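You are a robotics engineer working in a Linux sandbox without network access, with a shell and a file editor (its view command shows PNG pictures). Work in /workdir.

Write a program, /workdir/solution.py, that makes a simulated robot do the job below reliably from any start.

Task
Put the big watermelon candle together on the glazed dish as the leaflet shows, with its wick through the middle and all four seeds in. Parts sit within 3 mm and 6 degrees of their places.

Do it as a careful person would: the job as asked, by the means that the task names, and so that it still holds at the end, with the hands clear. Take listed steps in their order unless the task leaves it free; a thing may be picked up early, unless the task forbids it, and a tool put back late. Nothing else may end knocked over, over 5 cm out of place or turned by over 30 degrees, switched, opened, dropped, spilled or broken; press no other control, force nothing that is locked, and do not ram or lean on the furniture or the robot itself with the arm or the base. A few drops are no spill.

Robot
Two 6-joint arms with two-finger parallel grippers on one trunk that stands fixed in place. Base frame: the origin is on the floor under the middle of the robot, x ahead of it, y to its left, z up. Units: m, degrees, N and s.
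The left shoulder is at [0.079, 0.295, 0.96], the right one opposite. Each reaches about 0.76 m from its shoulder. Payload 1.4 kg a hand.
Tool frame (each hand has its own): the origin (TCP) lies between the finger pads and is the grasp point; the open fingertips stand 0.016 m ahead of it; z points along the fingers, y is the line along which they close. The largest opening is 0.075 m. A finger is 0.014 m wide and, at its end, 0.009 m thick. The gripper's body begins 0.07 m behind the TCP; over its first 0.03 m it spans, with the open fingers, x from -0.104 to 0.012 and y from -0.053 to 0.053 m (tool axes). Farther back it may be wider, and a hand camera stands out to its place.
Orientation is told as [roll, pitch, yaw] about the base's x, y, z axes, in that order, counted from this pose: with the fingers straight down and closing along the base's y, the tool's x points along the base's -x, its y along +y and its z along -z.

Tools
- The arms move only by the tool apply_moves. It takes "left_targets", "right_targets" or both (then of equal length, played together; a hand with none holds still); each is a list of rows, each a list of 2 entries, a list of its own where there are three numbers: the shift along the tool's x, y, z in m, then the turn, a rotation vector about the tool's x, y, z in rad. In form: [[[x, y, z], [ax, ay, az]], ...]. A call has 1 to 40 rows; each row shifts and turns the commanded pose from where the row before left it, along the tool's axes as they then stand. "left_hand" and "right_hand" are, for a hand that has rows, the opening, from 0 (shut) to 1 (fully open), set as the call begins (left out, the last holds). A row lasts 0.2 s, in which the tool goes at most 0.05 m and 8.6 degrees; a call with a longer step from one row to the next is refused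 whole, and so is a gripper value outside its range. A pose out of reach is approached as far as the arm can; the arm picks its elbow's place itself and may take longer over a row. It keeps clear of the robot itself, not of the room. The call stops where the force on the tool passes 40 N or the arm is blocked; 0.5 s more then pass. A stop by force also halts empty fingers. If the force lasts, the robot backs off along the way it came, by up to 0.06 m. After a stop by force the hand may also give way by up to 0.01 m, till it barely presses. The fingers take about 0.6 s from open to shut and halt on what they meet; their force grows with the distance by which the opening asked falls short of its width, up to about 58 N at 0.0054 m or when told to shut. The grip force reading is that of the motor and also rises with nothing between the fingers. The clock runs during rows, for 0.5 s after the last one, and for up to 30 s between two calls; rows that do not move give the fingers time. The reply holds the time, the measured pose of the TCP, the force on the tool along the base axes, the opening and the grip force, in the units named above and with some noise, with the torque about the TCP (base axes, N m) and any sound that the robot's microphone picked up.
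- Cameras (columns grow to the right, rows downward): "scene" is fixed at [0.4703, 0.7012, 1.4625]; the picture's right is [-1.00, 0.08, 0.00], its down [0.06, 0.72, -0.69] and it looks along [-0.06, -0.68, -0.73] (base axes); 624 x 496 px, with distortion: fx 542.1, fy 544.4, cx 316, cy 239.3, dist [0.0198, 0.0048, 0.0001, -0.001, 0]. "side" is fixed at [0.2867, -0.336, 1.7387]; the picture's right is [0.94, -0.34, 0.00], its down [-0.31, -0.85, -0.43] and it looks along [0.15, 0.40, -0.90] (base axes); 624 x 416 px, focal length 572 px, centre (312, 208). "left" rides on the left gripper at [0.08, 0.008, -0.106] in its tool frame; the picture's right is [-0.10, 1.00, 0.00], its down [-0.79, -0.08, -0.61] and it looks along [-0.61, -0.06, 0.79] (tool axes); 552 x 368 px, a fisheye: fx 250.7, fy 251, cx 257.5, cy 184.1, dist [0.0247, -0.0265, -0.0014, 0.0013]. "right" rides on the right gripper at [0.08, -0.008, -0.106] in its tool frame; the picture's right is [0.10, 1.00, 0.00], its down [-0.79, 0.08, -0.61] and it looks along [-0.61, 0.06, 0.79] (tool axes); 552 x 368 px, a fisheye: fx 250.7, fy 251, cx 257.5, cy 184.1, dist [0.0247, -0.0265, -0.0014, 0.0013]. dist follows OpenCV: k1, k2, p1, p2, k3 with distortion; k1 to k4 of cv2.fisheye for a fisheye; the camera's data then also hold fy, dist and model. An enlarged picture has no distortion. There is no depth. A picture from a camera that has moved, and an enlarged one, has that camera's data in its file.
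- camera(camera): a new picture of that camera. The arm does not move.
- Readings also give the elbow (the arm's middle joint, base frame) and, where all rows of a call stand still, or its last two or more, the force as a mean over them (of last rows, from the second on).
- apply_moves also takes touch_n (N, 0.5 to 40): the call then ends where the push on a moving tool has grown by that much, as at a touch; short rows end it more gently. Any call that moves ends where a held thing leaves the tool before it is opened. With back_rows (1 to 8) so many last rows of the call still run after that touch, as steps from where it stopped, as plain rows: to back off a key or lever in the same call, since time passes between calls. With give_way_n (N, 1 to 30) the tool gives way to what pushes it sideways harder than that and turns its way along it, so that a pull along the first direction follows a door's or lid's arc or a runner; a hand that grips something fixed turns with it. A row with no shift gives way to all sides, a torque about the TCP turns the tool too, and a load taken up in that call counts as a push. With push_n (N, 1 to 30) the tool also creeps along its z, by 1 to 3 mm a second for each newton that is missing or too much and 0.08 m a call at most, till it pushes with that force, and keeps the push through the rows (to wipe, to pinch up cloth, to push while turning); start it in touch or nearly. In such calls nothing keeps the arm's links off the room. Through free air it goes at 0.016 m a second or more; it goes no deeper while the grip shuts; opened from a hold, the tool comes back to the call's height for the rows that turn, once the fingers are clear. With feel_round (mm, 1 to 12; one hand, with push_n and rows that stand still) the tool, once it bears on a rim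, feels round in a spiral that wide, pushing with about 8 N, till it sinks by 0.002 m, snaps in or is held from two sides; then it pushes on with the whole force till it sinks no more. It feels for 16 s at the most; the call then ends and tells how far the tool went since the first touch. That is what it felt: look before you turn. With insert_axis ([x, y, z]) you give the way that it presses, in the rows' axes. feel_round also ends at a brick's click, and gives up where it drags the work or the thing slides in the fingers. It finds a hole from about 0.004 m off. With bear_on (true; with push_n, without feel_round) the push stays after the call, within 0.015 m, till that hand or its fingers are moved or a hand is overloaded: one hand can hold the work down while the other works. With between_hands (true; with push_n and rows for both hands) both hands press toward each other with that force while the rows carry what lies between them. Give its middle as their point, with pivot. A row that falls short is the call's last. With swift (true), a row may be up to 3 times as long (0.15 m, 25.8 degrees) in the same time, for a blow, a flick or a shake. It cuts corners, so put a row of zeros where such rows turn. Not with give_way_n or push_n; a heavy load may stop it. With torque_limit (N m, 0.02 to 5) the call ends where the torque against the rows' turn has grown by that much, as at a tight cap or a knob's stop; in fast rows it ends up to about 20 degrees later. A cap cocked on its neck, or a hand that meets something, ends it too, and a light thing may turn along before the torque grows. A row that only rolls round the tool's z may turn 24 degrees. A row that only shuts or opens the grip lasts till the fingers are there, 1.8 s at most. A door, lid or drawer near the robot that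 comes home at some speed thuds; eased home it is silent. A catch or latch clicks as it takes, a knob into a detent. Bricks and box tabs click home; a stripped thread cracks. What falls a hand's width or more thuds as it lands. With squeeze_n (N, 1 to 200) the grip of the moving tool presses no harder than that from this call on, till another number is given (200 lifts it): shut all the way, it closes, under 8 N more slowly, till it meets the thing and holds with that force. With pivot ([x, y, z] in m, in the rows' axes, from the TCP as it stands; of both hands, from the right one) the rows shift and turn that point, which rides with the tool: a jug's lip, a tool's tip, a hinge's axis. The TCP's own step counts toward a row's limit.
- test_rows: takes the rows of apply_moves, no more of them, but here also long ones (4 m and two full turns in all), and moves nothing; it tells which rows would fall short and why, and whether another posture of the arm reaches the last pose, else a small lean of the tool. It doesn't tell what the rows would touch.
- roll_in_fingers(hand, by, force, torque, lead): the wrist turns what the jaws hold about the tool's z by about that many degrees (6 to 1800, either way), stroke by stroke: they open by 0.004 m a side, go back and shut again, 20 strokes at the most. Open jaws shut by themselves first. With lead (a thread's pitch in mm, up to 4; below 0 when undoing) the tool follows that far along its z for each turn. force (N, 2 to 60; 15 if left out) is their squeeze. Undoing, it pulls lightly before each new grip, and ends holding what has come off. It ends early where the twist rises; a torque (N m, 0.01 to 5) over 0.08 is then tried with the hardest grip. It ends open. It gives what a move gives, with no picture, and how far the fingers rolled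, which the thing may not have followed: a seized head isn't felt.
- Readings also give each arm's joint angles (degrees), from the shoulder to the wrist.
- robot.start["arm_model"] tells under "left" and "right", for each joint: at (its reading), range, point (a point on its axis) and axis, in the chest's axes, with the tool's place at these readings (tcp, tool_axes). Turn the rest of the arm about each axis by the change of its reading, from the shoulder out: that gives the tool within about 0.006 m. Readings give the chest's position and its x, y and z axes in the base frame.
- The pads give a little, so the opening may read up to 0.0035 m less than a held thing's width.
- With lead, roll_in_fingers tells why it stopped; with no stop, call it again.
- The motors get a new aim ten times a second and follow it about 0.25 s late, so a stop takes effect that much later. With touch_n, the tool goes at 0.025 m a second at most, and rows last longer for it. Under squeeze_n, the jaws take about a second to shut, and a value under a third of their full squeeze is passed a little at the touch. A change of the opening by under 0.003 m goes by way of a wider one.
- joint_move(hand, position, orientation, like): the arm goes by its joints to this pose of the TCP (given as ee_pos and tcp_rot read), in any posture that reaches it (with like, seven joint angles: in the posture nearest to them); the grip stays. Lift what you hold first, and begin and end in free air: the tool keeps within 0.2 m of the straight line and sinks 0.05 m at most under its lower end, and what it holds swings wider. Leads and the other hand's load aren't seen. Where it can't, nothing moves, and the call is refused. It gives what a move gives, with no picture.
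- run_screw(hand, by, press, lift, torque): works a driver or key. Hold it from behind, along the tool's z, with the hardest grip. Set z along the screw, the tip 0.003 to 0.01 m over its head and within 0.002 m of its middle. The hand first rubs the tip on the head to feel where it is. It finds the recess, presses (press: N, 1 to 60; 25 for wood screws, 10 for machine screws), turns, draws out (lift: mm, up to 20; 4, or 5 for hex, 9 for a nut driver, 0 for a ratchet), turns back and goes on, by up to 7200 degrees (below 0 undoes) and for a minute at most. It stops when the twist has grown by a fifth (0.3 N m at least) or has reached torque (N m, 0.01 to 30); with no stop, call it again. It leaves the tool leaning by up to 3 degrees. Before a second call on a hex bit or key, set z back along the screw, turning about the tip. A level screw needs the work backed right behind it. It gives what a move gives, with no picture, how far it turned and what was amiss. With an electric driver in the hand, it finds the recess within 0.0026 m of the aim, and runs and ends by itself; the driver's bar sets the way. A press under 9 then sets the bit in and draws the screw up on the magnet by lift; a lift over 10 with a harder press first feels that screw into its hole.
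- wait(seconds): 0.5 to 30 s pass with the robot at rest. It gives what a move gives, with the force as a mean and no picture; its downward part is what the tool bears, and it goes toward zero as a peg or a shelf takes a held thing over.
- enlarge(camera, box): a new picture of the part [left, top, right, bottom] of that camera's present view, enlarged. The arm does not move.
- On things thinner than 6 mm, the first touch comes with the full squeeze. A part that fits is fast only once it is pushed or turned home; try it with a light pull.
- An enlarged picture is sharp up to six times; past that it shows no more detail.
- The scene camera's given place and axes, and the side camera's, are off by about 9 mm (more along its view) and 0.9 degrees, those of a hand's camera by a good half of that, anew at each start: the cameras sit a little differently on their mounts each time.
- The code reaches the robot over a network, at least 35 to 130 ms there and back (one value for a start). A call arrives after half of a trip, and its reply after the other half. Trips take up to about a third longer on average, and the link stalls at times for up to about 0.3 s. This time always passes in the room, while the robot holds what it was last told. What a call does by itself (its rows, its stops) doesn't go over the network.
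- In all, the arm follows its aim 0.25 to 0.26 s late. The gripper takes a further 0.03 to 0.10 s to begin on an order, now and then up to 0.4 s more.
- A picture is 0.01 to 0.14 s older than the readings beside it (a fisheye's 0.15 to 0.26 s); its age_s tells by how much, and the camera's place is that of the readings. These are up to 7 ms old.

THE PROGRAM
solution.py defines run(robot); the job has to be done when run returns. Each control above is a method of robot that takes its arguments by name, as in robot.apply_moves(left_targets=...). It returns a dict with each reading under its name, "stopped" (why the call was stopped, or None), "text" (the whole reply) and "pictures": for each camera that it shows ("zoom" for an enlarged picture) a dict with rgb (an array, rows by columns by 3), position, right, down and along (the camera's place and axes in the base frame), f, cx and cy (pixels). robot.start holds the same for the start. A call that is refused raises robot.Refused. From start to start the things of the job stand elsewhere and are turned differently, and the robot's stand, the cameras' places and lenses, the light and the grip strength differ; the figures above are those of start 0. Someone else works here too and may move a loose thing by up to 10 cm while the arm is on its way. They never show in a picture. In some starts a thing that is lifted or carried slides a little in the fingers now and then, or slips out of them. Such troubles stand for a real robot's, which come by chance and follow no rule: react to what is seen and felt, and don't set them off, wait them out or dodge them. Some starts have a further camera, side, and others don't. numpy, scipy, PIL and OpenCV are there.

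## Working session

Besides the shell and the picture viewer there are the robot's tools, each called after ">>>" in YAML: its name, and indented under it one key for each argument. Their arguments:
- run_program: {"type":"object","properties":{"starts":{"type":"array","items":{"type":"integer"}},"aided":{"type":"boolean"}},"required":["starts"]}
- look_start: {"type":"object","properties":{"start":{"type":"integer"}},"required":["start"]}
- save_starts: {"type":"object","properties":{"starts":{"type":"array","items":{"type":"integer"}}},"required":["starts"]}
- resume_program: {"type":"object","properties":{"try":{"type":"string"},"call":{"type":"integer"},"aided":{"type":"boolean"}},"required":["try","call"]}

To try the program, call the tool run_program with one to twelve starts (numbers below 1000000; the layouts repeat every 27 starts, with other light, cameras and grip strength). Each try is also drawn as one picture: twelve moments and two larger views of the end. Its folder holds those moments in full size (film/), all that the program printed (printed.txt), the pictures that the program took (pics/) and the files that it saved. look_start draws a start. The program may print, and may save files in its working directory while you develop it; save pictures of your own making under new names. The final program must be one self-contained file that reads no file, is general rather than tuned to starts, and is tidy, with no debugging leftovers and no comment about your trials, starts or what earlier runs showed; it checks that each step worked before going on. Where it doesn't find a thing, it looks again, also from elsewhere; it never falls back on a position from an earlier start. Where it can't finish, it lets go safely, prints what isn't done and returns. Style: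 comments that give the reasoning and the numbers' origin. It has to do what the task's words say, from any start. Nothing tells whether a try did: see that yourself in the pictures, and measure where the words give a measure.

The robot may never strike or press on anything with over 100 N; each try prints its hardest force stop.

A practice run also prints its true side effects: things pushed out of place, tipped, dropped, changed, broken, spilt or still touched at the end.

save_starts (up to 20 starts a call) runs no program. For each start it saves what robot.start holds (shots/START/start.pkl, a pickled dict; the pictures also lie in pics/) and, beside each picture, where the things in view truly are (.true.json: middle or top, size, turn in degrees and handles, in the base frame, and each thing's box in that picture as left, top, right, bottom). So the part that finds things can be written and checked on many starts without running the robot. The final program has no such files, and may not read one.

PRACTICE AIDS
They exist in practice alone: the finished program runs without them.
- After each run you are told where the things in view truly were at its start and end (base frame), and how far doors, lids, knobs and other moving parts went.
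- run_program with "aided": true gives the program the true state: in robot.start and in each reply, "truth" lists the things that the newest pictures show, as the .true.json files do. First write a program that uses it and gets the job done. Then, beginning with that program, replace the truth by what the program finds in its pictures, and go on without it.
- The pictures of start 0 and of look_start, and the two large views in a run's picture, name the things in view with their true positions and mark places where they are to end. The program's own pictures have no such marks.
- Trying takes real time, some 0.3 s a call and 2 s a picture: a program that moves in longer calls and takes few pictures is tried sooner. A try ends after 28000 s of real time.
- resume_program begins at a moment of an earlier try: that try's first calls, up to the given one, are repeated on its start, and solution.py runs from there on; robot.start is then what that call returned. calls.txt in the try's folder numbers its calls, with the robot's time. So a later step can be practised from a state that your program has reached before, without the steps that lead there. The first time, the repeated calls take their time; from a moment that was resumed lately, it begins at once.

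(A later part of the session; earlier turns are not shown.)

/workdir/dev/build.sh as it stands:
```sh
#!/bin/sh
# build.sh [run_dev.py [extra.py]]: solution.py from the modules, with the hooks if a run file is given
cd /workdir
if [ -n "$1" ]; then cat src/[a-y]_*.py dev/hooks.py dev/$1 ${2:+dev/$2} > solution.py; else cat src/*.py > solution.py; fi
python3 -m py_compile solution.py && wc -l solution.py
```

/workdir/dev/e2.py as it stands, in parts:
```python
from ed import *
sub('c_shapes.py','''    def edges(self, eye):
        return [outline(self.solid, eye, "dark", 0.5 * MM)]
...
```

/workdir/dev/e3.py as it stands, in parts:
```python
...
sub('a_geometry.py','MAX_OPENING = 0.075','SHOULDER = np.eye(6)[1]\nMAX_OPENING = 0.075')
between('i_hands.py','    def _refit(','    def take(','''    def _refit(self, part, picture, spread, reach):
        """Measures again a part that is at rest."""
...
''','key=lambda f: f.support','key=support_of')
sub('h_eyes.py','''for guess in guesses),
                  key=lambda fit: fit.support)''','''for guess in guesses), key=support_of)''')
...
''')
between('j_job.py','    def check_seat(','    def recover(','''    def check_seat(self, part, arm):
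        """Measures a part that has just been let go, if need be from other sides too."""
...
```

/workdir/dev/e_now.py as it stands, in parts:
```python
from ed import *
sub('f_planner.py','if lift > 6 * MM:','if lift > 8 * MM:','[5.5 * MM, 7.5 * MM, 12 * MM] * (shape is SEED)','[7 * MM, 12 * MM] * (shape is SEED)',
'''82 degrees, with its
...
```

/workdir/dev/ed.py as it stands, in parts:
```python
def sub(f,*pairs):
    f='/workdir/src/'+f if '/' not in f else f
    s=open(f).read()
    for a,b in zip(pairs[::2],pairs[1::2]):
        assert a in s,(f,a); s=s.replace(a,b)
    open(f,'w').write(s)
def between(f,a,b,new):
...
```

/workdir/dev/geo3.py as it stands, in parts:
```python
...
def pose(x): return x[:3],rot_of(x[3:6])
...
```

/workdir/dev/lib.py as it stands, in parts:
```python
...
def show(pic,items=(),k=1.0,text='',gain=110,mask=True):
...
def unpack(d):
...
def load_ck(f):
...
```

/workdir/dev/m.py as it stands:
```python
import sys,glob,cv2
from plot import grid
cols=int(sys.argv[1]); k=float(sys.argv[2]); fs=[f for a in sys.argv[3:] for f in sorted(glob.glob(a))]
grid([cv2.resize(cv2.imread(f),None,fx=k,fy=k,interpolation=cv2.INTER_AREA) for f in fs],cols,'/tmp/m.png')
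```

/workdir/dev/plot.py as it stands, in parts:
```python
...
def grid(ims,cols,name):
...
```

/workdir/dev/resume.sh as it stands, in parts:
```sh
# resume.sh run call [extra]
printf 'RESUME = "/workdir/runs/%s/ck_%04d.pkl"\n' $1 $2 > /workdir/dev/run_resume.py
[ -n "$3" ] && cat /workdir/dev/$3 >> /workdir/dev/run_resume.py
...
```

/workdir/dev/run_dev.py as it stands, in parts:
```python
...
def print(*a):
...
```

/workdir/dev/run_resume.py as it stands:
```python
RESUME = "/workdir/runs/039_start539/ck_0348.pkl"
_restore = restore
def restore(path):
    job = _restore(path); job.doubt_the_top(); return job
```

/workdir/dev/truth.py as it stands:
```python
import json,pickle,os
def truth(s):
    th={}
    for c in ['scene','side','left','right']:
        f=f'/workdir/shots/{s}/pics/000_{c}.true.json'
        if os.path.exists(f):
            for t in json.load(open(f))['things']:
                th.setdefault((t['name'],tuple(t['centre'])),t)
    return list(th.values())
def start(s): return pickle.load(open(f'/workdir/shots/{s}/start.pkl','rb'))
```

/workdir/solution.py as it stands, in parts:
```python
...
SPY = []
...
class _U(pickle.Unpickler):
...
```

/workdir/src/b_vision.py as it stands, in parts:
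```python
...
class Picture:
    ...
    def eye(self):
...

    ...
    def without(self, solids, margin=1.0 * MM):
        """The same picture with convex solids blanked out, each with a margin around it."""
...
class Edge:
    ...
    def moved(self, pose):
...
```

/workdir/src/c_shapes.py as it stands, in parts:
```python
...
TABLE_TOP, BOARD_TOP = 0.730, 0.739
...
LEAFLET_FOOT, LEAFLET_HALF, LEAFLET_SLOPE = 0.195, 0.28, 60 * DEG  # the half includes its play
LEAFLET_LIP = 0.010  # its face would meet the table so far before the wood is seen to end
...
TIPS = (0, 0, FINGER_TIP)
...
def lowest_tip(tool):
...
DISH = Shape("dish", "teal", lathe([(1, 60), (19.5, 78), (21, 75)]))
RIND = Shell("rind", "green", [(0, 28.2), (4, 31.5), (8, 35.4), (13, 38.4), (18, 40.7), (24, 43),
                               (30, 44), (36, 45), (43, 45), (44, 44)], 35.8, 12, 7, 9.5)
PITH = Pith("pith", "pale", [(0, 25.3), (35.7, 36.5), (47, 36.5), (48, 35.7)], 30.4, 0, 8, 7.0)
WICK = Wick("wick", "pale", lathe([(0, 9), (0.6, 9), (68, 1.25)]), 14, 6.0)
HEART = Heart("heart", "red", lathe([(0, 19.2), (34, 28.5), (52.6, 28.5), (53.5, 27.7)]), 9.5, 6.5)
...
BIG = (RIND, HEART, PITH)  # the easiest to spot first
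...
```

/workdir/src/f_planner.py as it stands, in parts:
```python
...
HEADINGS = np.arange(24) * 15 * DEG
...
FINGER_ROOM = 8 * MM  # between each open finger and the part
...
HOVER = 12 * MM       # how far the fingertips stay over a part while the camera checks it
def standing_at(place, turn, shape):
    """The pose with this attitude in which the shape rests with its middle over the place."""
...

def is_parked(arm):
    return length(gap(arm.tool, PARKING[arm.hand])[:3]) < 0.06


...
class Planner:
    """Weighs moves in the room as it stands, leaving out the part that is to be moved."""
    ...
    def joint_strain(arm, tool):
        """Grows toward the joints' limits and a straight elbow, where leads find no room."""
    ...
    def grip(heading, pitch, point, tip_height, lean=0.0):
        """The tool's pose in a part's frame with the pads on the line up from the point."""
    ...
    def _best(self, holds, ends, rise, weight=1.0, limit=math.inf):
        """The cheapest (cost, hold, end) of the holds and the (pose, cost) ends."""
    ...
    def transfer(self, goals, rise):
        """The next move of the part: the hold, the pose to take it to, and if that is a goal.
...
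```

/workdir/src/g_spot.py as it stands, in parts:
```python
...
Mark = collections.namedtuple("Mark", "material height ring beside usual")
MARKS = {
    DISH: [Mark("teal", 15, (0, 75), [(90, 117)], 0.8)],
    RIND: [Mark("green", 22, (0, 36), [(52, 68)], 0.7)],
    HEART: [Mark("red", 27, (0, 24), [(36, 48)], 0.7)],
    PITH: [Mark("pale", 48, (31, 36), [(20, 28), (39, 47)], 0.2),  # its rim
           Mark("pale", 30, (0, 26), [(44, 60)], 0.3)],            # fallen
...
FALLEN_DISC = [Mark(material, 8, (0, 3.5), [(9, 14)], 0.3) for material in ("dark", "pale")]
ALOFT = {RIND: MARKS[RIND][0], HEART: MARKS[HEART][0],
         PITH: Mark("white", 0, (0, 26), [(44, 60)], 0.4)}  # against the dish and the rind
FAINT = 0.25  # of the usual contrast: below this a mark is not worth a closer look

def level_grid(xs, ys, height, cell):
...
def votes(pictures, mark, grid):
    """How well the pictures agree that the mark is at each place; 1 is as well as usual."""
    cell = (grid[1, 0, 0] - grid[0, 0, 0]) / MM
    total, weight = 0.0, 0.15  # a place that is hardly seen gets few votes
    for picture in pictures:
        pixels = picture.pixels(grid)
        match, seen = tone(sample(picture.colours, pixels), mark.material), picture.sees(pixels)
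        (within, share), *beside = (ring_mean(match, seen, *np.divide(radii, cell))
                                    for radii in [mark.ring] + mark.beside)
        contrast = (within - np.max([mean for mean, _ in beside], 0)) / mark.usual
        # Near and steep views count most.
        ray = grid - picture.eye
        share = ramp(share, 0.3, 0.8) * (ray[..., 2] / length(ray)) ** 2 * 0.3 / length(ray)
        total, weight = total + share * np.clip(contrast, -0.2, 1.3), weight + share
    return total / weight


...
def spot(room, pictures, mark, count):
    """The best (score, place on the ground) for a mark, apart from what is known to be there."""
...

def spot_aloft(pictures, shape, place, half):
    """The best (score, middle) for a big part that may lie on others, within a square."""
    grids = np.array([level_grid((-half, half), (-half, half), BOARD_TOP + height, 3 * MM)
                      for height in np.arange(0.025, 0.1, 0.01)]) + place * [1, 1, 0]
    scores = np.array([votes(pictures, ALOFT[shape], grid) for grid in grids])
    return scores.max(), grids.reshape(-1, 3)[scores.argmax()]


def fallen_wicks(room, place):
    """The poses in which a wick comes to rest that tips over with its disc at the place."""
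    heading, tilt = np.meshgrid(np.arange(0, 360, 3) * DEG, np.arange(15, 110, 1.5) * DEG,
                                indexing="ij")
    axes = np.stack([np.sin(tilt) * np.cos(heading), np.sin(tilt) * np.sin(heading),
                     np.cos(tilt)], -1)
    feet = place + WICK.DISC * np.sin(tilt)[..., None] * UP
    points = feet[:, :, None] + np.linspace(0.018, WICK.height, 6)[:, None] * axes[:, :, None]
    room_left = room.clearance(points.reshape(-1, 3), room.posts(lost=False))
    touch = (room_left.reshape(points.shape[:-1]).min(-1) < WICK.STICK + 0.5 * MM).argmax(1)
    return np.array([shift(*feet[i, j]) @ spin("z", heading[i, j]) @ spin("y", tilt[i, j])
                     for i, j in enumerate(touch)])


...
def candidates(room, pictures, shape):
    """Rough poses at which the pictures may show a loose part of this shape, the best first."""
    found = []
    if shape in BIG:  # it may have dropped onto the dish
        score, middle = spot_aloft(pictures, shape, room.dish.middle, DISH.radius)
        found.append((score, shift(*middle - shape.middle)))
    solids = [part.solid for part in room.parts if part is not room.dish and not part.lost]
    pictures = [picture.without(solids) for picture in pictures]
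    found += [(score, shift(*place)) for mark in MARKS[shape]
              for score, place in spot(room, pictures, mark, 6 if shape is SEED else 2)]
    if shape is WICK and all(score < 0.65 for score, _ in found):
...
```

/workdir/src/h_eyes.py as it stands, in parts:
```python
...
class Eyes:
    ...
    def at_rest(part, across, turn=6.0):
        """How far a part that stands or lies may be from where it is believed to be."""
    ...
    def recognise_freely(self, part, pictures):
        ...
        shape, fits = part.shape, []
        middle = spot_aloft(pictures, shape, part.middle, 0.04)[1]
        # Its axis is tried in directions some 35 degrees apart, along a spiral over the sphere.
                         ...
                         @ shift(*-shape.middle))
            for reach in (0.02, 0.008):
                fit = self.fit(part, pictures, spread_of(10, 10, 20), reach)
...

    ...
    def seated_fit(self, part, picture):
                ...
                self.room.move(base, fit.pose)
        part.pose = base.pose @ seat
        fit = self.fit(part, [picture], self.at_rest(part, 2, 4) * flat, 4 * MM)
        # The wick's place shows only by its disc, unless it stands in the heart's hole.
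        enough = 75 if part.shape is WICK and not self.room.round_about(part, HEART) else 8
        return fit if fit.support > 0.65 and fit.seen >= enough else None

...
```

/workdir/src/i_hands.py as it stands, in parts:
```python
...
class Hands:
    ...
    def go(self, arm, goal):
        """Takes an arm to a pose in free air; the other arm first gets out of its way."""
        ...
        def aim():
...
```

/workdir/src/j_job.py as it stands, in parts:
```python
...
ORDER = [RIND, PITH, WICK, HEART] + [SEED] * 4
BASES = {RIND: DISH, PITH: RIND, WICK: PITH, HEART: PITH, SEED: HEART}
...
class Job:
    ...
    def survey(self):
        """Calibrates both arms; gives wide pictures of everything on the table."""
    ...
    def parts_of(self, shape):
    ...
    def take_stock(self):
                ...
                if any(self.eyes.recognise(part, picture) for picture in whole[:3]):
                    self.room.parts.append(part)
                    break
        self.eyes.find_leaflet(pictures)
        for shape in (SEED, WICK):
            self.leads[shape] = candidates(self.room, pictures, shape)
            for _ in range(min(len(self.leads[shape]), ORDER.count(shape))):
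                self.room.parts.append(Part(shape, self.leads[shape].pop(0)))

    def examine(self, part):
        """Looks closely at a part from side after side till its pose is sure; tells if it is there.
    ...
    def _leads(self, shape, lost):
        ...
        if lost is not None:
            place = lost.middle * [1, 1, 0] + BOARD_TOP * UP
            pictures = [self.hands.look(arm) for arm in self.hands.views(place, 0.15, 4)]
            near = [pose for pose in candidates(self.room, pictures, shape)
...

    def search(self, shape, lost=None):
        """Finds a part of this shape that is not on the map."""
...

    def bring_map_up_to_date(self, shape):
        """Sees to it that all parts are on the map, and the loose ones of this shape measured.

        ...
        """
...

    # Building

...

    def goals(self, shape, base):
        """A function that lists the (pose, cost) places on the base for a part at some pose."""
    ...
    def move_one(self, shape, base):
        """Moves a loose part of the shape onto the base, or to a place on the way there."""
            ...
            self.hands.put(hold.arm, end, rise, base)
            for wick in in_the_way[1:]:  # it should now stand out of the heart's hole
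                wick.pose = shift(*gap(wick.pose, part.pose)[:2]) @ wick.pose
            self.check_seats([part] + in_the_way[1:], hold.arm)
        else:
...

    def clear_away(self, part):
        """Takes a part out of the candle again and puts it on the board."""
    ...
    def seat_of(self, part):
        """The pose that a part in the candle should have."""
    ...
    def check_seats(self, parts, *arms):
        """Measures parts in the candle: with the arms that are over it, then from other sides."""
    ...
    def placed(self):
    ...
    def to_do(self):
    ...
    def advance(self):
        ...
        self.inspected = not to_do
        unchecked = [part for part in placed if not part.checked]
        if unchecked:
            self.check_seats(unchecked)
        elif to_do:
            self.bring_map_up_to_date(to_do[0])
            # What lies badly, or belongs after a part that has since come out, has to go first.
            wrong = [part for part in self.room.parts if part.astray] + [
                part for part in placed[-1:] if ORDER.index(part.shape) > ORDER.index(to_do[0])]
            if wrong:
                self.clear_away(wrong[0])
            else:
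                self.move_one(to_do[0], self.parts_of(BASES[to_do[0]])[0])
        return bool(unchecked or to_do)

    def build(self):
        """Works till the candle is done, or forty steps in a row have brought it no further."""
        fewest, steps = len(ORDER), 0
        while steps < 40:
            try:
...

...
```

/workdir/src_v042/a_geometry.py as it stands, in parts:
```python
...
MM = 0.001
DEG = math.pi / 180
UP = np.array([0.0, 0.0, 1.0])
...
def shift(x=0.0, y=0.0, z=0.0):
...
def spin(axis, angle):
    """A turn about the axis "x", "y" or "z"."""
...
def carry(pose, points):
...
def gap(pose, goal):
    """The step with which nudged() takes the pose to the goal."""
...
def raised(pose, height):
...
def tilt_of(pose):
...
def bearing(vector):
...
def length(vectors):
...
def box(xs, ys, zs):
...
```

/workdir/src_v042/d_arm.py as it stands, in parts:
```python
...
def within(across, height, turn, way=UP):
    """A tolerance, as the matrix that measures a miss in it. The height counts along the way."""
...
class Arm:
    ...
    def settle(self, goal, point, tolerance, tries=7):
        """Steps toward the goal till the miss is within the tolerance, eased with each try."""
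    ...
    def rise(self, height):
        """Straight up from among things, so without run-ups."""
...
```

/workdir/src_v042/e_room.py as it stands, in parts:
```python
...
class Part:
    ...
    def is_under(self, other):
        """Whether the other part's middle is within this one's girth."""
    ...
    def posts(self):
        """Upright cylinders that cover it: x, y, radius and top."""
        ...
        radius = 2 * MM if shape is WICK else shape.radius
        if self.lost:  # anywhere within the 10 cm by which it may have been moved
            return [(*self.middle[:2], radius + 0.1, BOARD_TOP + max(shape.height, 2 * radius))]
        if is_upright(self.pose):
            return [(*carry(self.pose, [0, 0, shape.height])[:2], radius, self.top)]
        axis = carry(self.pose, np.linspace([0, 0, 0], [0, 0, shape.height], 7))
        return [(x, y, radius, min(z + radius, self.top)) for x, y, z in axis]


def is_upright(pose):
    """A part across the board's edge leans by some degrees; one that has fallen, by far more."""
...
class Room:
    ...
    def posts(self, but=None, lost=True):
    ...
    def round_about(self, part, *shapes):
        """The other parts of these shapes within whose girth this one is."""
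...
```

```bash
cd /workdir; cp -r src src_v044; cat dev/ed.py; cat > /tmp/e1.py <<'EOF'
import sys; sys.path.insert(0,'/workdir/dev')
from ed import *
G,H,J,P,I,R,C=['/workdir/src/'+n for n in ('g_spot.py','h_eyes.py','j_job.py','f_planner.py','i_hands.py','e_room.py','c_shapes.py')]
sub(G,'''ALOFT = {RIND: MARKS[RIND][0], HEART: MARKS[HEART][0],
         PITH: Mark("white", 0, (0, 26), [(44, 60)], 0.4)}  # against the dish and the rind
''','''# On the dish, a tilted pith shows against the glaze and the rind.
ALOFT = {**MARKS, PITH: [Mark("white", 24, (0, 26), [(44, 60)], 0.4), MARKS[PITH][0]]}
''',
'''    total, weight = 0.0, 0.15  # a place that is hardly seen gets few votes
''','''    total, weight = np.zeros(grid.shape[:2]), 0.15  # a place that is hardly seen gets few votes
''')
between(G,'def spot_aloft(','def fallen_wicks(','''def spot_aloft(pictures, mark, place, radius):
    """The best (score, upright pose) near a place for a big part that may lie on others."""
    extent = np.array([-1, 1]) * (radius + mark.beside[-1][1] * MM)
    feet = np.array([level_grid(extent, extent, BOARD_TOP + height, 3 * MM)
                     for height in np.arange(0, 0.08, 0.008)]) + place * [1, 1, 0]
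    scores = np.array([votes(pictures, mark, grid + mark.height * MM * UP) for grid in feet])
    scores[length(feet[..., :2] - place[:2]) > radius] = -1
    return scores.max(), shift(*feet.reshape(-1, 3)[scores.argmax()])


''')
sub(G,'''    found = []
    if shape in BIG:  # it may have dropped onto the dish
        score, middle = spot_aloft(pictures, shape, room.dish.middle, DISH.radius)
        found.append((score, shift(*middle - shape.middle)))
''','''    found = []
    if shape in BIG:  # it may have dropped onto the dish; farther out it would tip off
        found = [spot_aloft(pictures, mark, room.dish.middle, 0.07) for mark in ALOFT[shape]]
''')
between(H,'        middle = spot_aloft(pictures, shape, part.middle','            for reach in (0.02, 0.008)','''        middle = carry(spot_aloft(pictures, ALOFT[shape][0], part.middle, 0.04)[1], shape.middle)
        # Its axis is tried in directions some 35 degrees apart, along a spiral over the sphere.
        guesses = [shift(*middle) @ spin("z", 137.5 * DEG * k) @ spin("y", math.acos(upward))
                   @ shift(*-shape.middle) for k, upward in enumerate(np.linspace(1, -1, 36))]
        for part.pose in [part.pose] + guesses:
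''')
sub(H,'''        part.pose = base.pose @ seat
        fit = self.fit(part, [picture], self.at_rest(part, 2, 4) * flat, 4 * MM)
        # The wick's place shows only by its disc, unless it stands in the heart's hole.
        enough = 75 if part.shape is WICK and not self.room.round_about(part, HEART) else 8
''','''        part.pose, enough = base.pose @ seat, 8
        if part.shape is WICK:
            enough = 75  # its place shows only by its disc, unless it stands in the heart's hole
            for heart in self.room.round_about(part, HEART):
                part.pose, enough = shift(*gap(part.pose, heart.pose)[:2]) @ part.pose, 8
        fit = self.fit(part, [picture], self.at_rest(part, 2, 4) * flat, 4 * MM)
''')
sub(J,'''            for wick in in_the_way[1:]:  # it should now stand out of the heart's hole
                wick.pose = shift(*gap(wick.pose, part.pose)[:2]) @ wick.pose
''','',
'''            place = lost.middle * [1, 1, 0] + BOARD_TOP * UP
''','''            x, y, _, top = lost.posts()[0]
            place = np.array([x, y, max(BOARD_TOP, top - 0.07)])
''',
'''                self.room.parts.append(part)
                break
        else:
            self.vain_searches[shape] += 1
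''','''                self.room.parts.append(part)
                self.adopt(part)
                break
        else:
            self.vain_searches[shape] += 1
''',
'''    def bring_map_up_to_date(self, shape):''','''    def adopt(self, part):
        """A part that has dropped right into its place is left there, to be checked."""
        if part.shape in BIG and part.shape is self.to_do()[0] and is_upright(part.pose):
            part.base = self.parts_of(BASES[part.shape])[0]
            seat = self.seat_of(part)
            if length(gap(seat, part.pose)[:3]) < 3.5 * MM:
                part.pose, part.checked = seat, False
            else:
                part.base = None

    def bring_map_up_to_date(self, shape):''')
between(J,'        unchecked = [part for part in placed if not part.checked]\n        if unchecked:','    def build(','''        unchecked = [part for part in placed if not part.checked]
        # What has dropped on the candle has to go before that can be checked.
        covering = [part for part in self.room.parts[1:] if unchecked and part.base is None
                    and (part.lost or self.room.dish.is_under(part))]
        if unchecked and not covering:
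            self.check_seats(unchecked)
        elif to_do and self.bring_map_up_to_date(to_do[0]):
            # So has what lies badly, or belongs after a part that has since come out.
            wrong = [part for part in self.room.parts if part.astray] + covering + [
                part for part in placed[-1:] if ORDER.index(part.shape) > ORDER.index(to_do[0])]
            if wrong:
                self.clear_away(wrong[0])
            else:
                self.move_one(to_do[0], self.parts_of(BASES[to_do[0]])[0])
        return bool(unchecked or to_do)

''')
between(J,'    def bring_map_up_to_date(','    # Building','''    def map_is_ready(self, shape):
        """Whether all parts are on the map, and the loose ones of this shape measured.

        If not, it takes the next step toward that. A part that is not found holds up the work
        only when it is needed, as it may be hidden behind another till then.
        """
        lost = [part for part in self.room.parts if part.lost]
        loose = [part for part in self.parts_of(shape) if part.base is None]
        missing = [each for each in ORDER if len(self.parts_of(each)) < ORDER.count(each)
                   and (not self.vain_searches[each] or each is shape and not loose)]
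        unchecked = [part for part in loose if not (part.checked or part.astray)]
        if lost:
            self.search(lost[0].shape, lost[0])
        elif missing:
            self.search(missing[0])
        elif unchecked:
            self.examine(min(unchecked, key=self.way_to))
        return not (lost or missing or unchecked)

''')
sub(J,'self.bring_map_up_to_date(to_do[0])','self.map_is_ready(to_do[0])',
'or forty steps in a row','or sixty steps in a row','while steps < 40','while steps < 60')
sub(R,'''        if self.lost:  # anywhere within the 10 cm by which it may have been moved
            return [(*self.middle[:2], radius + 0.1, BOARD_TOP + max(shape.height, 2 * radius))]
''','''        if self.lost:
            # Anywhere within the 10 cm by which it may have been moved. A big part that has been
            # dropped may have perched on the candle.
            top = max(BOARD_TOP + max(shape.height, 2 * radius), self.top * (shape in BIG) - 0.01)
            return [(*self.middle[:2], radius + 0.1, top)]
''')
# entering a fallen bowl through its mouth
sub(P,'''def is_parked(arm):''','''def way_out(shape, pose, grip):
    """The shift that takes a finger out of a fallen bowl's mouth; else the hand can just rise."""
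    if not isinstance(shape, Shell) or is_upright(pose) or abs(grip[1:2, 3] @ [0]) > 1:
        return np.eye(4)
    return shift(*pose[:3, 2] * (shape.height + 8 * MM - lowest_tip(grip)))


def is_parked(arm):''')
EOF
echo
```

```text
def sub(f,*pairs):
    f='/workdir/src/'+f if '/' not in f else f
    s=open(f).read()
    for a,b in zip(pairs[::2],pairs[1::2]):
        assert a in s,(f,a); s=s.replace(a,b)
    open(f,'w').write(s)
def between(f,a,b,new):
    f='/workdir/src/'+f if '/' not in f else f
    s=open(f).read(); i=s.index(a); j=s.index(b,i) if b else len(s); open(f,'w').write(s[:i]+new+s[j:])
```

```bash
cd /workdir; python3 - <<'EOF'
s=open('/tmp/e1.py').read()
s=s[:s.index('# entering a fallen bowl')]
s+='''
sub(J,"""        unchecked = [part for part in loose if not (part.checked or part.astray)]
""","""        unchecked = [part for part in loose + self.dropped_on_dish()
                     if not (part.checked or part.astray)]
""","""        covering = [part for part in self.room.parts[1:] if unchecked and part.base is None
                    and (part.lost or self.room.dish.is_under(part))]
""","""        covering = self.dropped_on_dish() if unchecked else []
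""","""    def take_stock(self):""","""    def dropped_on_dish(self):
        \\"\\"\\"The loose parts that are, or may be, on the dish or the candle.\\"\\"\\"
        return [part for part in self.room.parts[1:]
                if part.base is None and (part.lost or self.room.dish.is_under(part))]

    def take_stock(self):""")
sub(P,"""Hold = collections.namedtuple("Hold", "arm grip width opening style exact cost")
""","""# A finger goes into a fallen bowl through its mouth: the entry is that way's length.
Hold = collections.namedtuple("Hold", "arm grip width opening style exact cost entry")
""",
"""            for arm in self.arms:
                # What lies beside""","""            entry = 0.0
            if style and isinstance(shape, Shell) and not is_upright(pose):
                entry = shape.height + 8 * MM - lowest_tip(grip)
            for arm in self.arms:
                # What lies beside""",
"""                    strain = self.strain(arm, tool, opening, top + HOVER - lowest_tip(tool))
""","""                    strain = max(self.strain(arm, each, opening, top + HOVER - lowest_tip(each))
                                 for each in (tool, shift(*entry * pose[:3, 2]) @ tool))
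""","cost + strain + (room < FINGER_ROOM)))","cost + strain + (room < FINGER_ROOM), entry))",
"arm.opening, None, False, 0.0)","arm.opening, None, False, 0, 0)",
"""        key = (arm.hand, round(opening, 3)""","""        lean = math.pi - tilt_of(tool)
        if lean >= 65 * DEG:
            return math.inf
        key = (arm.hand, round(opening, 3)""",
"""                lean = math.pi - tilt_of(tool)
                cost +=""","""                cost +=""",
"if tight > -0.3 * MM and lean < 65 * DEG else","if tight > -0.3 * MM else",
"""            detour = self._best(holds, ends, HOVER)
""","""            if shape in BIG and tilt_of(pose) > 150 * DEG:  # upside down, it tips to any side
                ends = [(end @ spin("z", roll), cost) for end, cost in ends
                        for roll in HEADINGS[::3]]
            detour = self._best([each for each in holds if not each.entry], ends, HOVER)
""")
sub(C,"""        return tilt_of(pose)
""","""        return min(tilt_of(pose), math.pi / 2)
""")
sub(I,"""        def aim():
            tool = part.pose @ hold.grip
""","""        def aim(entry=0.0):
            tool = part.pose @ shift(z=entry) @ hold.grip
""","""        rise, strain = part.top + HOVER - lowest_tip(aim()), Planner.joint_strain(arm, aim())
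        self.go(arm, raised(aim(), rise))
""","""        rise = max(0, part.top + HOVER - lowest_tip(aim(hold.entry)))
        strain = Planner.joint_strain(arm, aim())
        self.go(arm, raised(aim(hold.entry), rise))
""","""        arm.settle(raised(aim(), rise), TIPS, within(3, 8, 3))
        arm.settle(aim(), TIPS, within(2.2""","""        arm.settle(raised(aim(hold.entry), rise), TIPS, within(3, 8, 3))
        if hold.entry:
            arm.settle(aim(hold.entry), TIPS, within(3, 3, 3))
        arm.settle(aim(), TIPS, within(2.2""")
'''
open('/tmp/e1.py','w').write(s)
EOF
python3 /tmp/e1.py && sh dev/build.sh && python3 dev/lint.py; grep -n "def unit" -A3 src/a_geometry.py; cat dev/resume.sh; cat dev/plan4.py
```

```text
2822 solution.py
unused []
undefined top self
local finger_edges {'eye'}
local leaflet_edges {'eye'}
local grips {'closing'}
local grips {'closing'}
local lying_tilt {'pose'}
long []
113:def unit(vectors):
114-    return vectors / (length(vectors)[..., None] + 1e-12)
115-
116-
# resume.sh run call [extra]
printf 'RESUME = "/workdir/runs/%s/ck_%04d.pkl"\n' $1 $2 > /workdir/dev/run_resume.py
[ -n "$3" ] && cat /workdir/dev/$3 >> /workdir/dev/run_resume.py
cd /workdir; sh dev/build.sh run_dev.py run_resume.py
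from lib import *
import time
job=load_ck('../runs/034_start103/ck_0418.pkl')[0]; room=job.room
seed=[p for p in job.parts_of(SEED) if p.base is None][0]; seed.doubted=False; heart=job.parts_of(HEART)[0]
for a in job.arms: a.mishaps=[]
def report(tag):
    t0=time.time(); part,goals=job.next_seed(heart,0.0165)
    try: hold,end,final=Planner(room,job.arms,seed).transfer(goals,0.0165)
    except Trouble as t: print(tag,t); return
    tool=seed.pose@hold.grip; c=carry(tool,box((-7*MM,7*MM),(0,),(FINGER_TIP,))); low=c[c[:,2].argmin()]
    print(tag,hold.arm.hand,'style',hold.style,'w %.1f cost %.1f'%(hold.width/MM,hold.cost),'corner',(low-seed.middle)[:2]@np.array([seed.pose[:2,2],[-seed.pose[1,2],seed.pose[0,2]]]).T/MM,'lean %.0f'%(math.acos(-tool[2,2])/DEG),'-> tilt %.0f lean %.0f'%(tilt_of(end)/DEG,math.acos(-(end@hold.grip)[2,2])/DEG),end[:2,3],'%.0fs'%(time.time()-t0))
report('gutter'); p0=seed.pose
for dx in (4,8,-3): seed.pose=shift(x=dx*MM)@p0; report('gutter%+d'%dx)
for place in ([0.41,-0.08],[0.6,-0.15],[0.55,0.25]):
    for h in (0,45,90,135):
        seed.pose=standing_at(np.array(place+[BOARD_TOP]),spin('z',(h+90)*DEG)@SEED.fallen[0],SEED); report(f'{place} {h}')
```

```bash
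cd /workdir; ls runs/044_start618/ck* runs/044_start623/ck* runs/044_start612/ck* runs/044_start615/ck* runs/044_start614/ck*| tr '\n' ' '; cat > dev/plan5.py <<'EOF'
from lib import *
import time
def report(job,part,tag,base):
    t0=time.time(); out=[]
    for k in range(4):
        try: hold,end,final=Planner(job.room,job.arms,part).transfer(job.goals(part.shape,base),0.06)
        except Trouble as t: out.append(str(t)); break
        tool=part.pose@hold.grip
        out.append('%s %s w%.0f c%.1f e%.0f lean %.0f>%.0f t%.0f'%(hold.arm.hand[0],hold.style,hold.width/MM,hold.cost,hold.entry/MM,180-tilt_of(tool)/DEG,180-tilt_of(end@hold.grip)/DEG,tilt_of(end)/DEG))
        if final: break
        part.pose=end
        if not is_upright(end): part.pose=standing_at(np.append(part.middle[:2],BOARD_TOP),spin('z',bearing(end[:,2]))@part.shape.fallen[0],part.shape)
    print(tag,' | '.join(out),'%.0fs'%(time.time()-t0),flush=True)
if sys.argv[1]=='h':
    job=load_ck(sorted(glob.glob('../runs/044_start618/ck_*'))[-1])[0]; heart=job.parts_of(HEART)[0]; pith=job.parts_of(PITH)[0]
    for a in job.arms: a.mishaps=[]
    report(job,heart,'618',pith)
    for d in ((0.1,0.15),(0.12,-0.05),(-0.05,0.2)):
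        heart.pose=standing_at(job.room.dish.pose[:3,3]+[*d,0],spin('y',179.5*DEG),HEART); report(job,heart,f'inv {d}',pith)
else:
    job=load_ck(sorted(glob.glob('../runs/044_start623/ck_*'))[-1])[0]; rind=job.parts_of(RIND)[0]; pith=job.parts_of(PITH)[0]
    for a in job.arms: a.mishaps=[]
    report(job,pith,'623',rind)
    for d in ((0.0,0.15),(0.14,0.03)):
        pith.pose=standing_at(job.room.dish.pose[:3,3]+[*d,0],spin('y',179.5*DEG),PITH); report(job,pith,f'inv {d}',rind)
        for h in range(0,360,60):
            pith.pose=standing_at(job.room.dish.pose[:3,3]+[*d,0],spin('z',h*DEG)@PITH.fallen[0],PITH); report(job,pith,f'{d} {h}',rind)
EOF
cd dev; (timeout 500 python3 plan5.py h > /tmp/h.txt 2>&1 &) ; timeout 500 python3 plan5.py p; cat /tmp/h.txt
```

```text
runs/044_start612/ck_0008.pkl runs/044_start612/ck_0068.pkl runs/044_start612/ck_0117.pkl runs/044_start612/ck_0134.pkl runs/044_start612/ck_0141.pkl runs/044_start612/ck_0157.pkl runs/044_start612/ck_0201.pkl runs/044_start612/ck_0215.pkl runs/044_start612/ck_0234.pkl runs/044_start612/ck_0255.pkl runs/044_start612/ck_0274.pkl runs/044_start612/ck_0294.pkl runs/044_start612/ck_0304.pkl runs/044_start614/ck_0008.pkl runs/044_start614/ck_0067.pkl runs/044_start614/ck_0108.pkl runs/044_start614/ck_0138.pkl runs/044_start614/ck_0156.pkl runs/044_start614/ck_0163.pkl runs/044_start615/ck_0008.pkl runs/044_start615/ck_0067.pkl runs/044_start615/ck_0112.pkl runs/044_start615/ck_0127.pkl runs/044_start615/ck_0135.pkl runs/044_start615/ck_0162.pkl runs/044_start615/ck_0209.pkl runs/044_start615/ck_0239.pkl runs/044_start615/ck_0258.pkl runs/044_start615/ck_0272.pkl runs/044_start615/ck_0284.pkl runs/044_start618/ck_0008.pkl runs/044_start618/ck_0054.pkl runs/044_start618/ck_0084.pkl runs/044_start618/ck_0132.pkl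 runs/044_start618/ck_0148.pkl runs/044_start618/ck_0156.pkl runs/044_start618/ck_0185.pkl runs/044_start618/ck_0194.pkl runs/044_start618/ck_0237.pkl runs/044_start618/ck_0265.pkl runs/044_start618/ck_0283.pkl runs/044_start618/ck_0289.pkl runs/044_start618/ck_0311.pkl runs/044_start618/ck_0330.pkl runs/044_start618/ck_0348.pkl runs/044_start623/ck_0008.pkl runs/044_start623/ck_0067.pkl runs/044_start623/ck_0129.pkl runs/044_start623/ck_0147.pkl runs/044_start623/ck_0155.pkl runs/044_start623/ck_0178.pkl runs/044_start623/ck_0197.pkl runs/044_start623/ck_0216.pkl 623 r (7, 0) w6 c3.0 e16 lean 21>52 t0 | r (0, 0) w6 c0.0 e0 lean 0>0 t0 8s
inv (0.0, 0.15) l None w62 c6.5 e0 lean 52>38 t90 | l (5, 0) w6 c2.6 e16 lean 35>37 t0 | r (0, 0) w6 c0.0 e0 lean 0>0 t0 18s
(0.0, 0.15) 0 l None w62 c3.6 e0 lean 22>22 t73 | l (5, 0) w6 c2.6 e16 lean 35>37 t0 | r (0, 0) w6 c0.0 e0 lean 0>0 t0 24s
(0.0, 0.15) 60 l (6, 0) w6 c2.0 e16 lean 28>45 t0 | r (0, 0) w6 c0.0 e0 lean 0>0 t0 9s
(0.0, 0.15) 120 l None w62 c3.3 e0 lean 15>15 t73 | r (5, 0) w6 c2.6 e16 lean 35>37 t0 | r (0, 0) w6 c0.0 e0 lean 0>0 t0 23s
(0.0, 0.15) 180 l None w62 c10.7 e0 lean 8>8 t73 | l (5, 1) w6 c2.6 e16 lean 35>37 t0 | r (0, 0) w6 c0.0 e0 lean 0>0 t0 23s
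(0.0, 0.15) 240 l (5, 1) w6 c2.6 e16 lean 35>37 t0 | r (0, 0) w6 c0.0 e0 lean 0>0 t0 9s
(0.0, 0.15) 300 l None w62 c3.1 e0 lean 8>8 t73 | l (5, 0) w6 c2.6 e16 lean 35>37 t0 | r (0, 0) w6 c0.0 e0 lean 0>0 t0 22s
inv (0.14, 0.03) there is no way to take the pith 10s
(0.14, 0.03) 0 there is no way to take the pith 11s
(0.14, 0.03) 60 r None w62 c5.6 e0 lean 45>45 t73 | l (5, 0) w6 c2.6 e16 lean 35>37 t0 | r (0, 0) w6 c0.0 e0 lean 0>0 t0 16s
(0.14, 0.03) 120 l None w62 c9.2 e0 lean 53>53 t73 | l (5, 0) w6 c2.6 e16 lean 35>37 t0 | r (0, 0) w6 c0.0 e0 lean 0>0 t0 18s
(0.14, 0.03) 180 there is no way to take the pith 10s
(0.14, 0.03) 240 r None w62 c6.5 e0 lean 53>53 t73 | r (5, 1) w6 c2.6 e16 lean 35>37 t0 | r (0, 0) w6 c0.0 e0 lean 0>0 t0 16s
(0.14, 0.03) 300 l None w62 c6.5 e0 lean 53>53 t73 | l (5, 1) w6 c2.6 e16 lean 35>37 t0 | r (0, 0) w6 c0.0 e0 lean 0>0 t0 17s
618 r None w57 c5.6 e0 lean 45>45 t90 | r (5, 0) w57 c2.8 e0 lean 37>37 t0 | r (-1, 0) w57 c0.1 e0 lean 7>8 t0 36s
inv (0.1, 0.15) l (-18, 0) w57 c5.4 e0 lean 46>45 t90 | l (-6, 0) w57 c2.1 e0 lean 30>45 t0 | l (0, 0) w57 c0.0 e0 lean 0>0 t0 39s
inv (0.12, -0.05) l None w57 c5.6 e0 lean 45>45 t90 | r (-5, 0) w57 c2.8 e0 lean 37>37 t0 | l (0, 0) w57 c0.0 e0 lean 0>0 t0 38s
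inv (-0.05, 0.2) l (19, 0) w57 c2.8 e0 lean 37>52 t90 | l (5, 0) w57 c2.8 e0 lean 37>37 t0 | l (0, 0) w57 c0.0 e0 lean 0>0 t0 32s
```

```bash
cd /workdir; cat > dev/multi.sh <<'EOF'
# multi.sh extra run:call ...   (the checkpoint is chosen by the arms' angles)
extra=$1; shift
python3 - "$@" > /workdir/dev/run_resume.py <<'PY'
import sys
print("RESUMES =", ["/workdir/runs/%s/ck_%04d.pkl" % (a.split(":")[0], int(a.split(":")[1])) for a in sys.argv[1:]])
print('''RESUME = "any"
_restore = restore
def restore(_):
    def miss(path):
        job = _U(open(path, "rb")).load()[0]
        return sum(np.abs(np.array(a.angles) - SPY[0].start[a.hand + "_joint angles"]).sum() for a in job.arms)
    return _restore(min(RESUMES, key=miss))''')
PY
[ "$extra" != - ] && cat /workdir/dev/$extra >> /workdir/dev/run_resume.py
cd /workdir; sh dev/build.sh run_dev.py run_resume.py
EOF
sed -i 's/^DROPS = .*/DROPS = dict(rind=0, pith=0, heart=2); FAR = (0.0, 0.08); STOP_AFTER = "heart"/' dev/x_drop.py
sh dev/multi.sh x_drop.py 044_start623:147 044_start620:135 044_start614:156 044_start618:283 044_start615:258 044_start612:134 044_start617:167; python3 -m py_compile solution.py
```

```text
3011 solution.py
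```

>>> resume_program:
  try: "044_start623"
  call: 147
  aided: true

```text
start 623: the program ran to its end; ended at 742 s after 113 calls; force stops 0; side effects: none; picture: runs/045_start623/film.png
truly, at the start (base frame, m): wax rind shell middle [0.603, 0.164, 0.761], turned 162.0 degrees; wax pith shell middle [0.443, 0.241, 0.763], turned -171.0 degrees; short wick middle [0.512, 0.04, 0.773], turned -111.0 degrees; wax melon heart middle [0.631, -0.139, 0.766], turned 7.0 degrees; wax seed middle [0.512, 0.107, 0.747], turned -100.0 degrees; wax seed middle [0.545, -0.268, 0.747], turned -75.0 degrees; wax seed middle [0.552, -0.3, 0.747], turned -41.0 degrees; wax seed middle [0.646, -0.332, 0.747], turned -105.0 degrees
truly, at the end (base frame, m): wax rind shell middle [0.487, -0.071, 0.771], turned 149.0 degrees; wax pith shell middle [0.397, 0.025, 0.77], turned 29.0 degrees; short wick middle [0.512, 0.04, 0.773], turned -110.0 degrees; wax melon heart middle [0.631, -0.139, 0.766], turned 7.0 degrees; wax seed middle [0.512, 0.107, 0.747], turned -99.0 degrees; wax seed middle [0.545, -0.268, 0.747], turned -75.0 degrees; wax seed middle [0.552, -0.3, 0.747], turned -41.0 degrees; wax seed middle [0.646, -0.332, 0.747], turned -105.0 degrees; glazed candle dish middle [0.485, -0.07, 0.749], turned -90.0 degrees; melon board middle [0.535, -0.07, 0.737], turned -90.0 degrees; melon leaflet middle [0.807, -0.128, 0.863], turned -89.0 degrees
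260 vain pith shell [-88.  95.  31.] t74
260 EXC Done('not found') at call 260 _spy_search:3000<map_is_ready:2593<advance:2765<_spy_advance:2895<_spy_advance2:3006<build:2780
```

>>> resume_program:
  try: "044_start614"
  call: 156
  aided: true

```text
start 614: the program ran to its end; ended at 925 s after 201 calls; force stops 0; side effects: none; picture: runs/046_start614/film.png
truly, at the start (base frame, m): wax rind shell middle [0.564, 0.225, 0.761], turned -11.0 degrees; wax pith shell middle [0.337, 0.244, 0.763], turned -59.0 degrees; short wick middle [0.54, 0.051, 0.773], turned 169.0 degrees; wax melon heart middle [0.591, -0.231, 0.766], turned -106.0 degrees; wax seed middle [0.558, 0.001, 0.747], turned 180.0 degrees; wax seed middle [0.481, -0.192, 0.747], turned 40.0 degrees; wax seed middle [0.346, -0.214, 0.747], turned 2.0 degrees; wax seed middle [0.357, -0.276, 0.747], turned 12.0 degrees; glazed candle dish middle [0.435, 0.03, 0.749], turned -90.0 degrees; melon board middle [0.485, 0.03, 0.737], turned -90.0 degrees
truly, at the end (base frame, m): wax rind shell middle [0.435, 0.03, 0.771], turned 144.0 degrees; wax pith shell middle [0.434, 0.03, 0.78], turned -71.0 degrees; short wick middle [0.434, 0.029, 0.796], turned 38.0 degrees; wax melon heart middle [0.031, -0.217, 0.071], turned 48.0 degrees; wax seed middle [0.558, 0.001, 0.747], turned -180.0 degrees; wax seed middle [0.481, -0.192, 0.747], turned 40.0 degrees; wax seed middle [0.346, -0.214, 0.747], turned 3.0 degrees; wax seed middle [0.357, -0.276, 0.747], turned 13.0 degrees; glazed candle dish middle [0.435, 0.03, 0.749], turned -90.0 degrees; melon board middle [0.485, 0.03, 0.737], turned -90.0 degrees
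179 found pith [-3.7  2.  58.4] t38 b-21
284 DROP heart from dish [-33.1 -27.8  98.5] in glide<_travel<go<put<_spy_put
286 LANDED short wick [-1. -1. 57.] t0 | elon heart [-404. -247. -668.] t75
286 let slip
357 vain short wick [-1. -1. 57.] t0 | elon heart [-404. -247. -668.] t75
357 EXC Done('not found') at call 357 _spy_search:3000<map_is_ready:2593<advance:2765<_spy_advance:2895<_spy_advance2:3006<build:2780
```

```bash
cd /workdir/runs/045_start623; grep -E "^==" calls.log | cut -c1-160; python3 ../../dev/m.py 6 0.5 'fit_*pith_rec*.jpg'
```

```text
==   free 0.0 t79 9.6 s
==   free 0.0 t94 14.7 s
==   free 0.0 t134 16.9 s
==   free 0.0 t133 15.0 s
==   free 0.0 t63 13.9 s
== vain pith shell [-88.  95.  31.] t74
== EXC Done('not found') at call 260 _spy_search:3000<map_is_ready:2593<advance:2765<_spy_advance:2895<_spy_advance2:3006<build:2780
```

View /tmp/m.png

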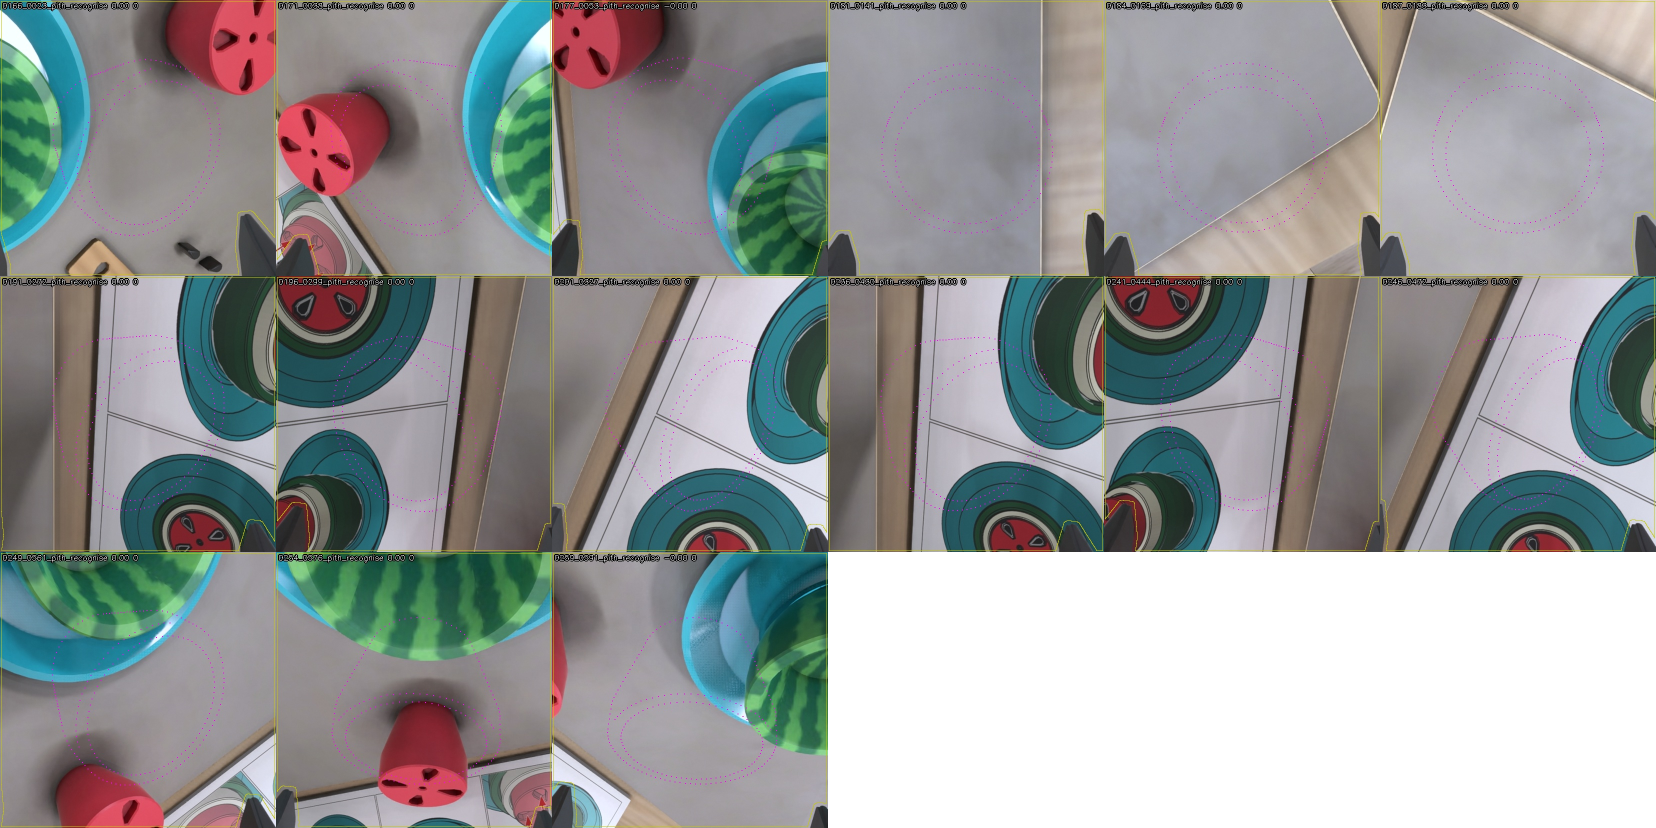

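```bash
cd /workdir; ls runs/045_start623/ck*; cat > dev/u3.py <<'EOF'
from lib import *
S=pickle.load(open('../runs/045_start623/survey.pkl','rb')); pics=[unpack(p) for p in S['pics']]
job=load_ck(sorted(glob.glob('../runs/045_start623/ck_*'))[-1])[0]; room=job.room; o=room.dish.pose[:3,3]
solids=[p.solid for p in room.parts if p is not room.dish and not p.lost]
def leaf(room):
    return [carry(room.leaflet, box((-LEAFLET_LIP,0),(y,y+.07),(0,))@np.eye(3)+0) for y in ()]
face=lambda: [carry(room.leaflet@spin('y',-LEAFLET_SLOPE), box((a,a+.1),(y,y+.07),(0,))) for y in np.arange(-4,4)*.07 for a in (0,.1,.2)]
for tag,extra in (('plain',[]),('leaf',face()),('leaf+dish',face()+[room.dish.solid])):
    ps=[p.without(solids+extra) for p in pics]
    for mark in MARKS[PITH]+[Mark('white',30,(0,26),[(44,60)],.3)]:
        print(tag,mark.material,mark.height,[(round(s,2),np.round((pl-o)/MM)[:2].tolist()) for s,pl in spot(room,ps,mark,5)])
for mark in ALOFT[PITH]:
    s,p=spot_aloft(pics,mark,room.dish.middle,.07); print(mark.material,s,(p[:3,3]-o)/MM)
    s,p=spot_aloft([p.without([q.solid for q in room.parts if q.base is None and q is not room.dish and not q.lost]) for p in pics],mark,room.dish.middle,.06); print(mark.material,s,(p[:3,3]-o)/MM)
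ims=[show(p,k=.6) for p in ps]
cv2.imwrite('/tmp/m.png',np.vstack([np.hstack(ims[i:i+5]) for i in range(0,15,5)]))
EOF
cd dev; python3 u3.py
```

```text
runs/045_start623/ck_0147.pkl
plain pale 48 []
plain pale 30 [(np.float64(0.72), [-89.0, 94.0]), (np.float64(0.59), [234.0, -153.0]), (np.float64(0.5), [221.0, -244.0]), (np.float64(0.42), [223.0, -101.0]), (np.float64(0.42), [219.0, 120.0])]
plain white 30 [(np.float64(0.95), [232.0, -149.0]), (np.float64(0.91), [-82.0, 88.0]), (np.float64(0.7), [219.0, -246.0]), (np.float64(0.67), [225.0, -94.0]), (np.float64(0.52), [217.0, 127.0])]
leaf pale 48 []
leaf pale 30 [(np.float64(0.72), [-89.0, 94.0]), (np.float64(0.29), [-54.0, -1.0]), (np.float64(0.27), [-136.0, 12.0])]
leaf white 30 [(np.float64(0.91), [-82.0, 88.0]), (np.float64(0.45), [-117.0, 5.0]), (np.float64(0.34), [126.0, -595.0]), (np.float64(0.32), [41.0, -114.0]), (np.float64(0.32), [-78.0, -597.0])]
leaf+dish pale 48 []
leaf+dish pale 30 [(np.float64(0.72), [-87.0, 92.0]), (np.float64(0.29), [-130.0, 10.0])]
leaf+dish white 30 [(np.float64(0.75), [-89.0, 94.0]), (np.float64(0.34), [126.0, -595.0]), (np.float64(0.32), [-78.0, -597.0]), (np.float64(0.29), [180.0, -593.0]), (np.float64(0.28), [59.0, -595.0])]
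white 0.35922465057034386 [ 62. -31.  32.]
white 0.25845845640466636 [ 57. -15.  40.]
pale 0.10367086977096712 [  0. -69.   0.]
pale 0.09406476697700558 [-29. -26.  64.]Traceback (most recent call last):
  File "/workdir/dev/u3.py", line 16, in <module>
    cv2.imwrite('/tmp/m.png',np.vstack([np.hstack(ims[i:i+5]) for i in range(0,15,5)]))
                             ~~~~~~~~~^^^^^^^^^^^^^^^^^^^^^^^^^^^^^^^^^^^^^^^^^^^^^^^^
    return _nx.concatenate(arrs, 0, dtype=dtype, casting=casting)
           ~~~~~~~~~~~~~~~^^^^^^^^^^^^^^^^^^^^^^^^^^^^^^^^^^^^^^^
ValueError: all the input array dimensions except for the concatenation axis must match exactly, but along dimension 1, the array at index 0 has size 1655 and the array at index 2 has size 1324
```

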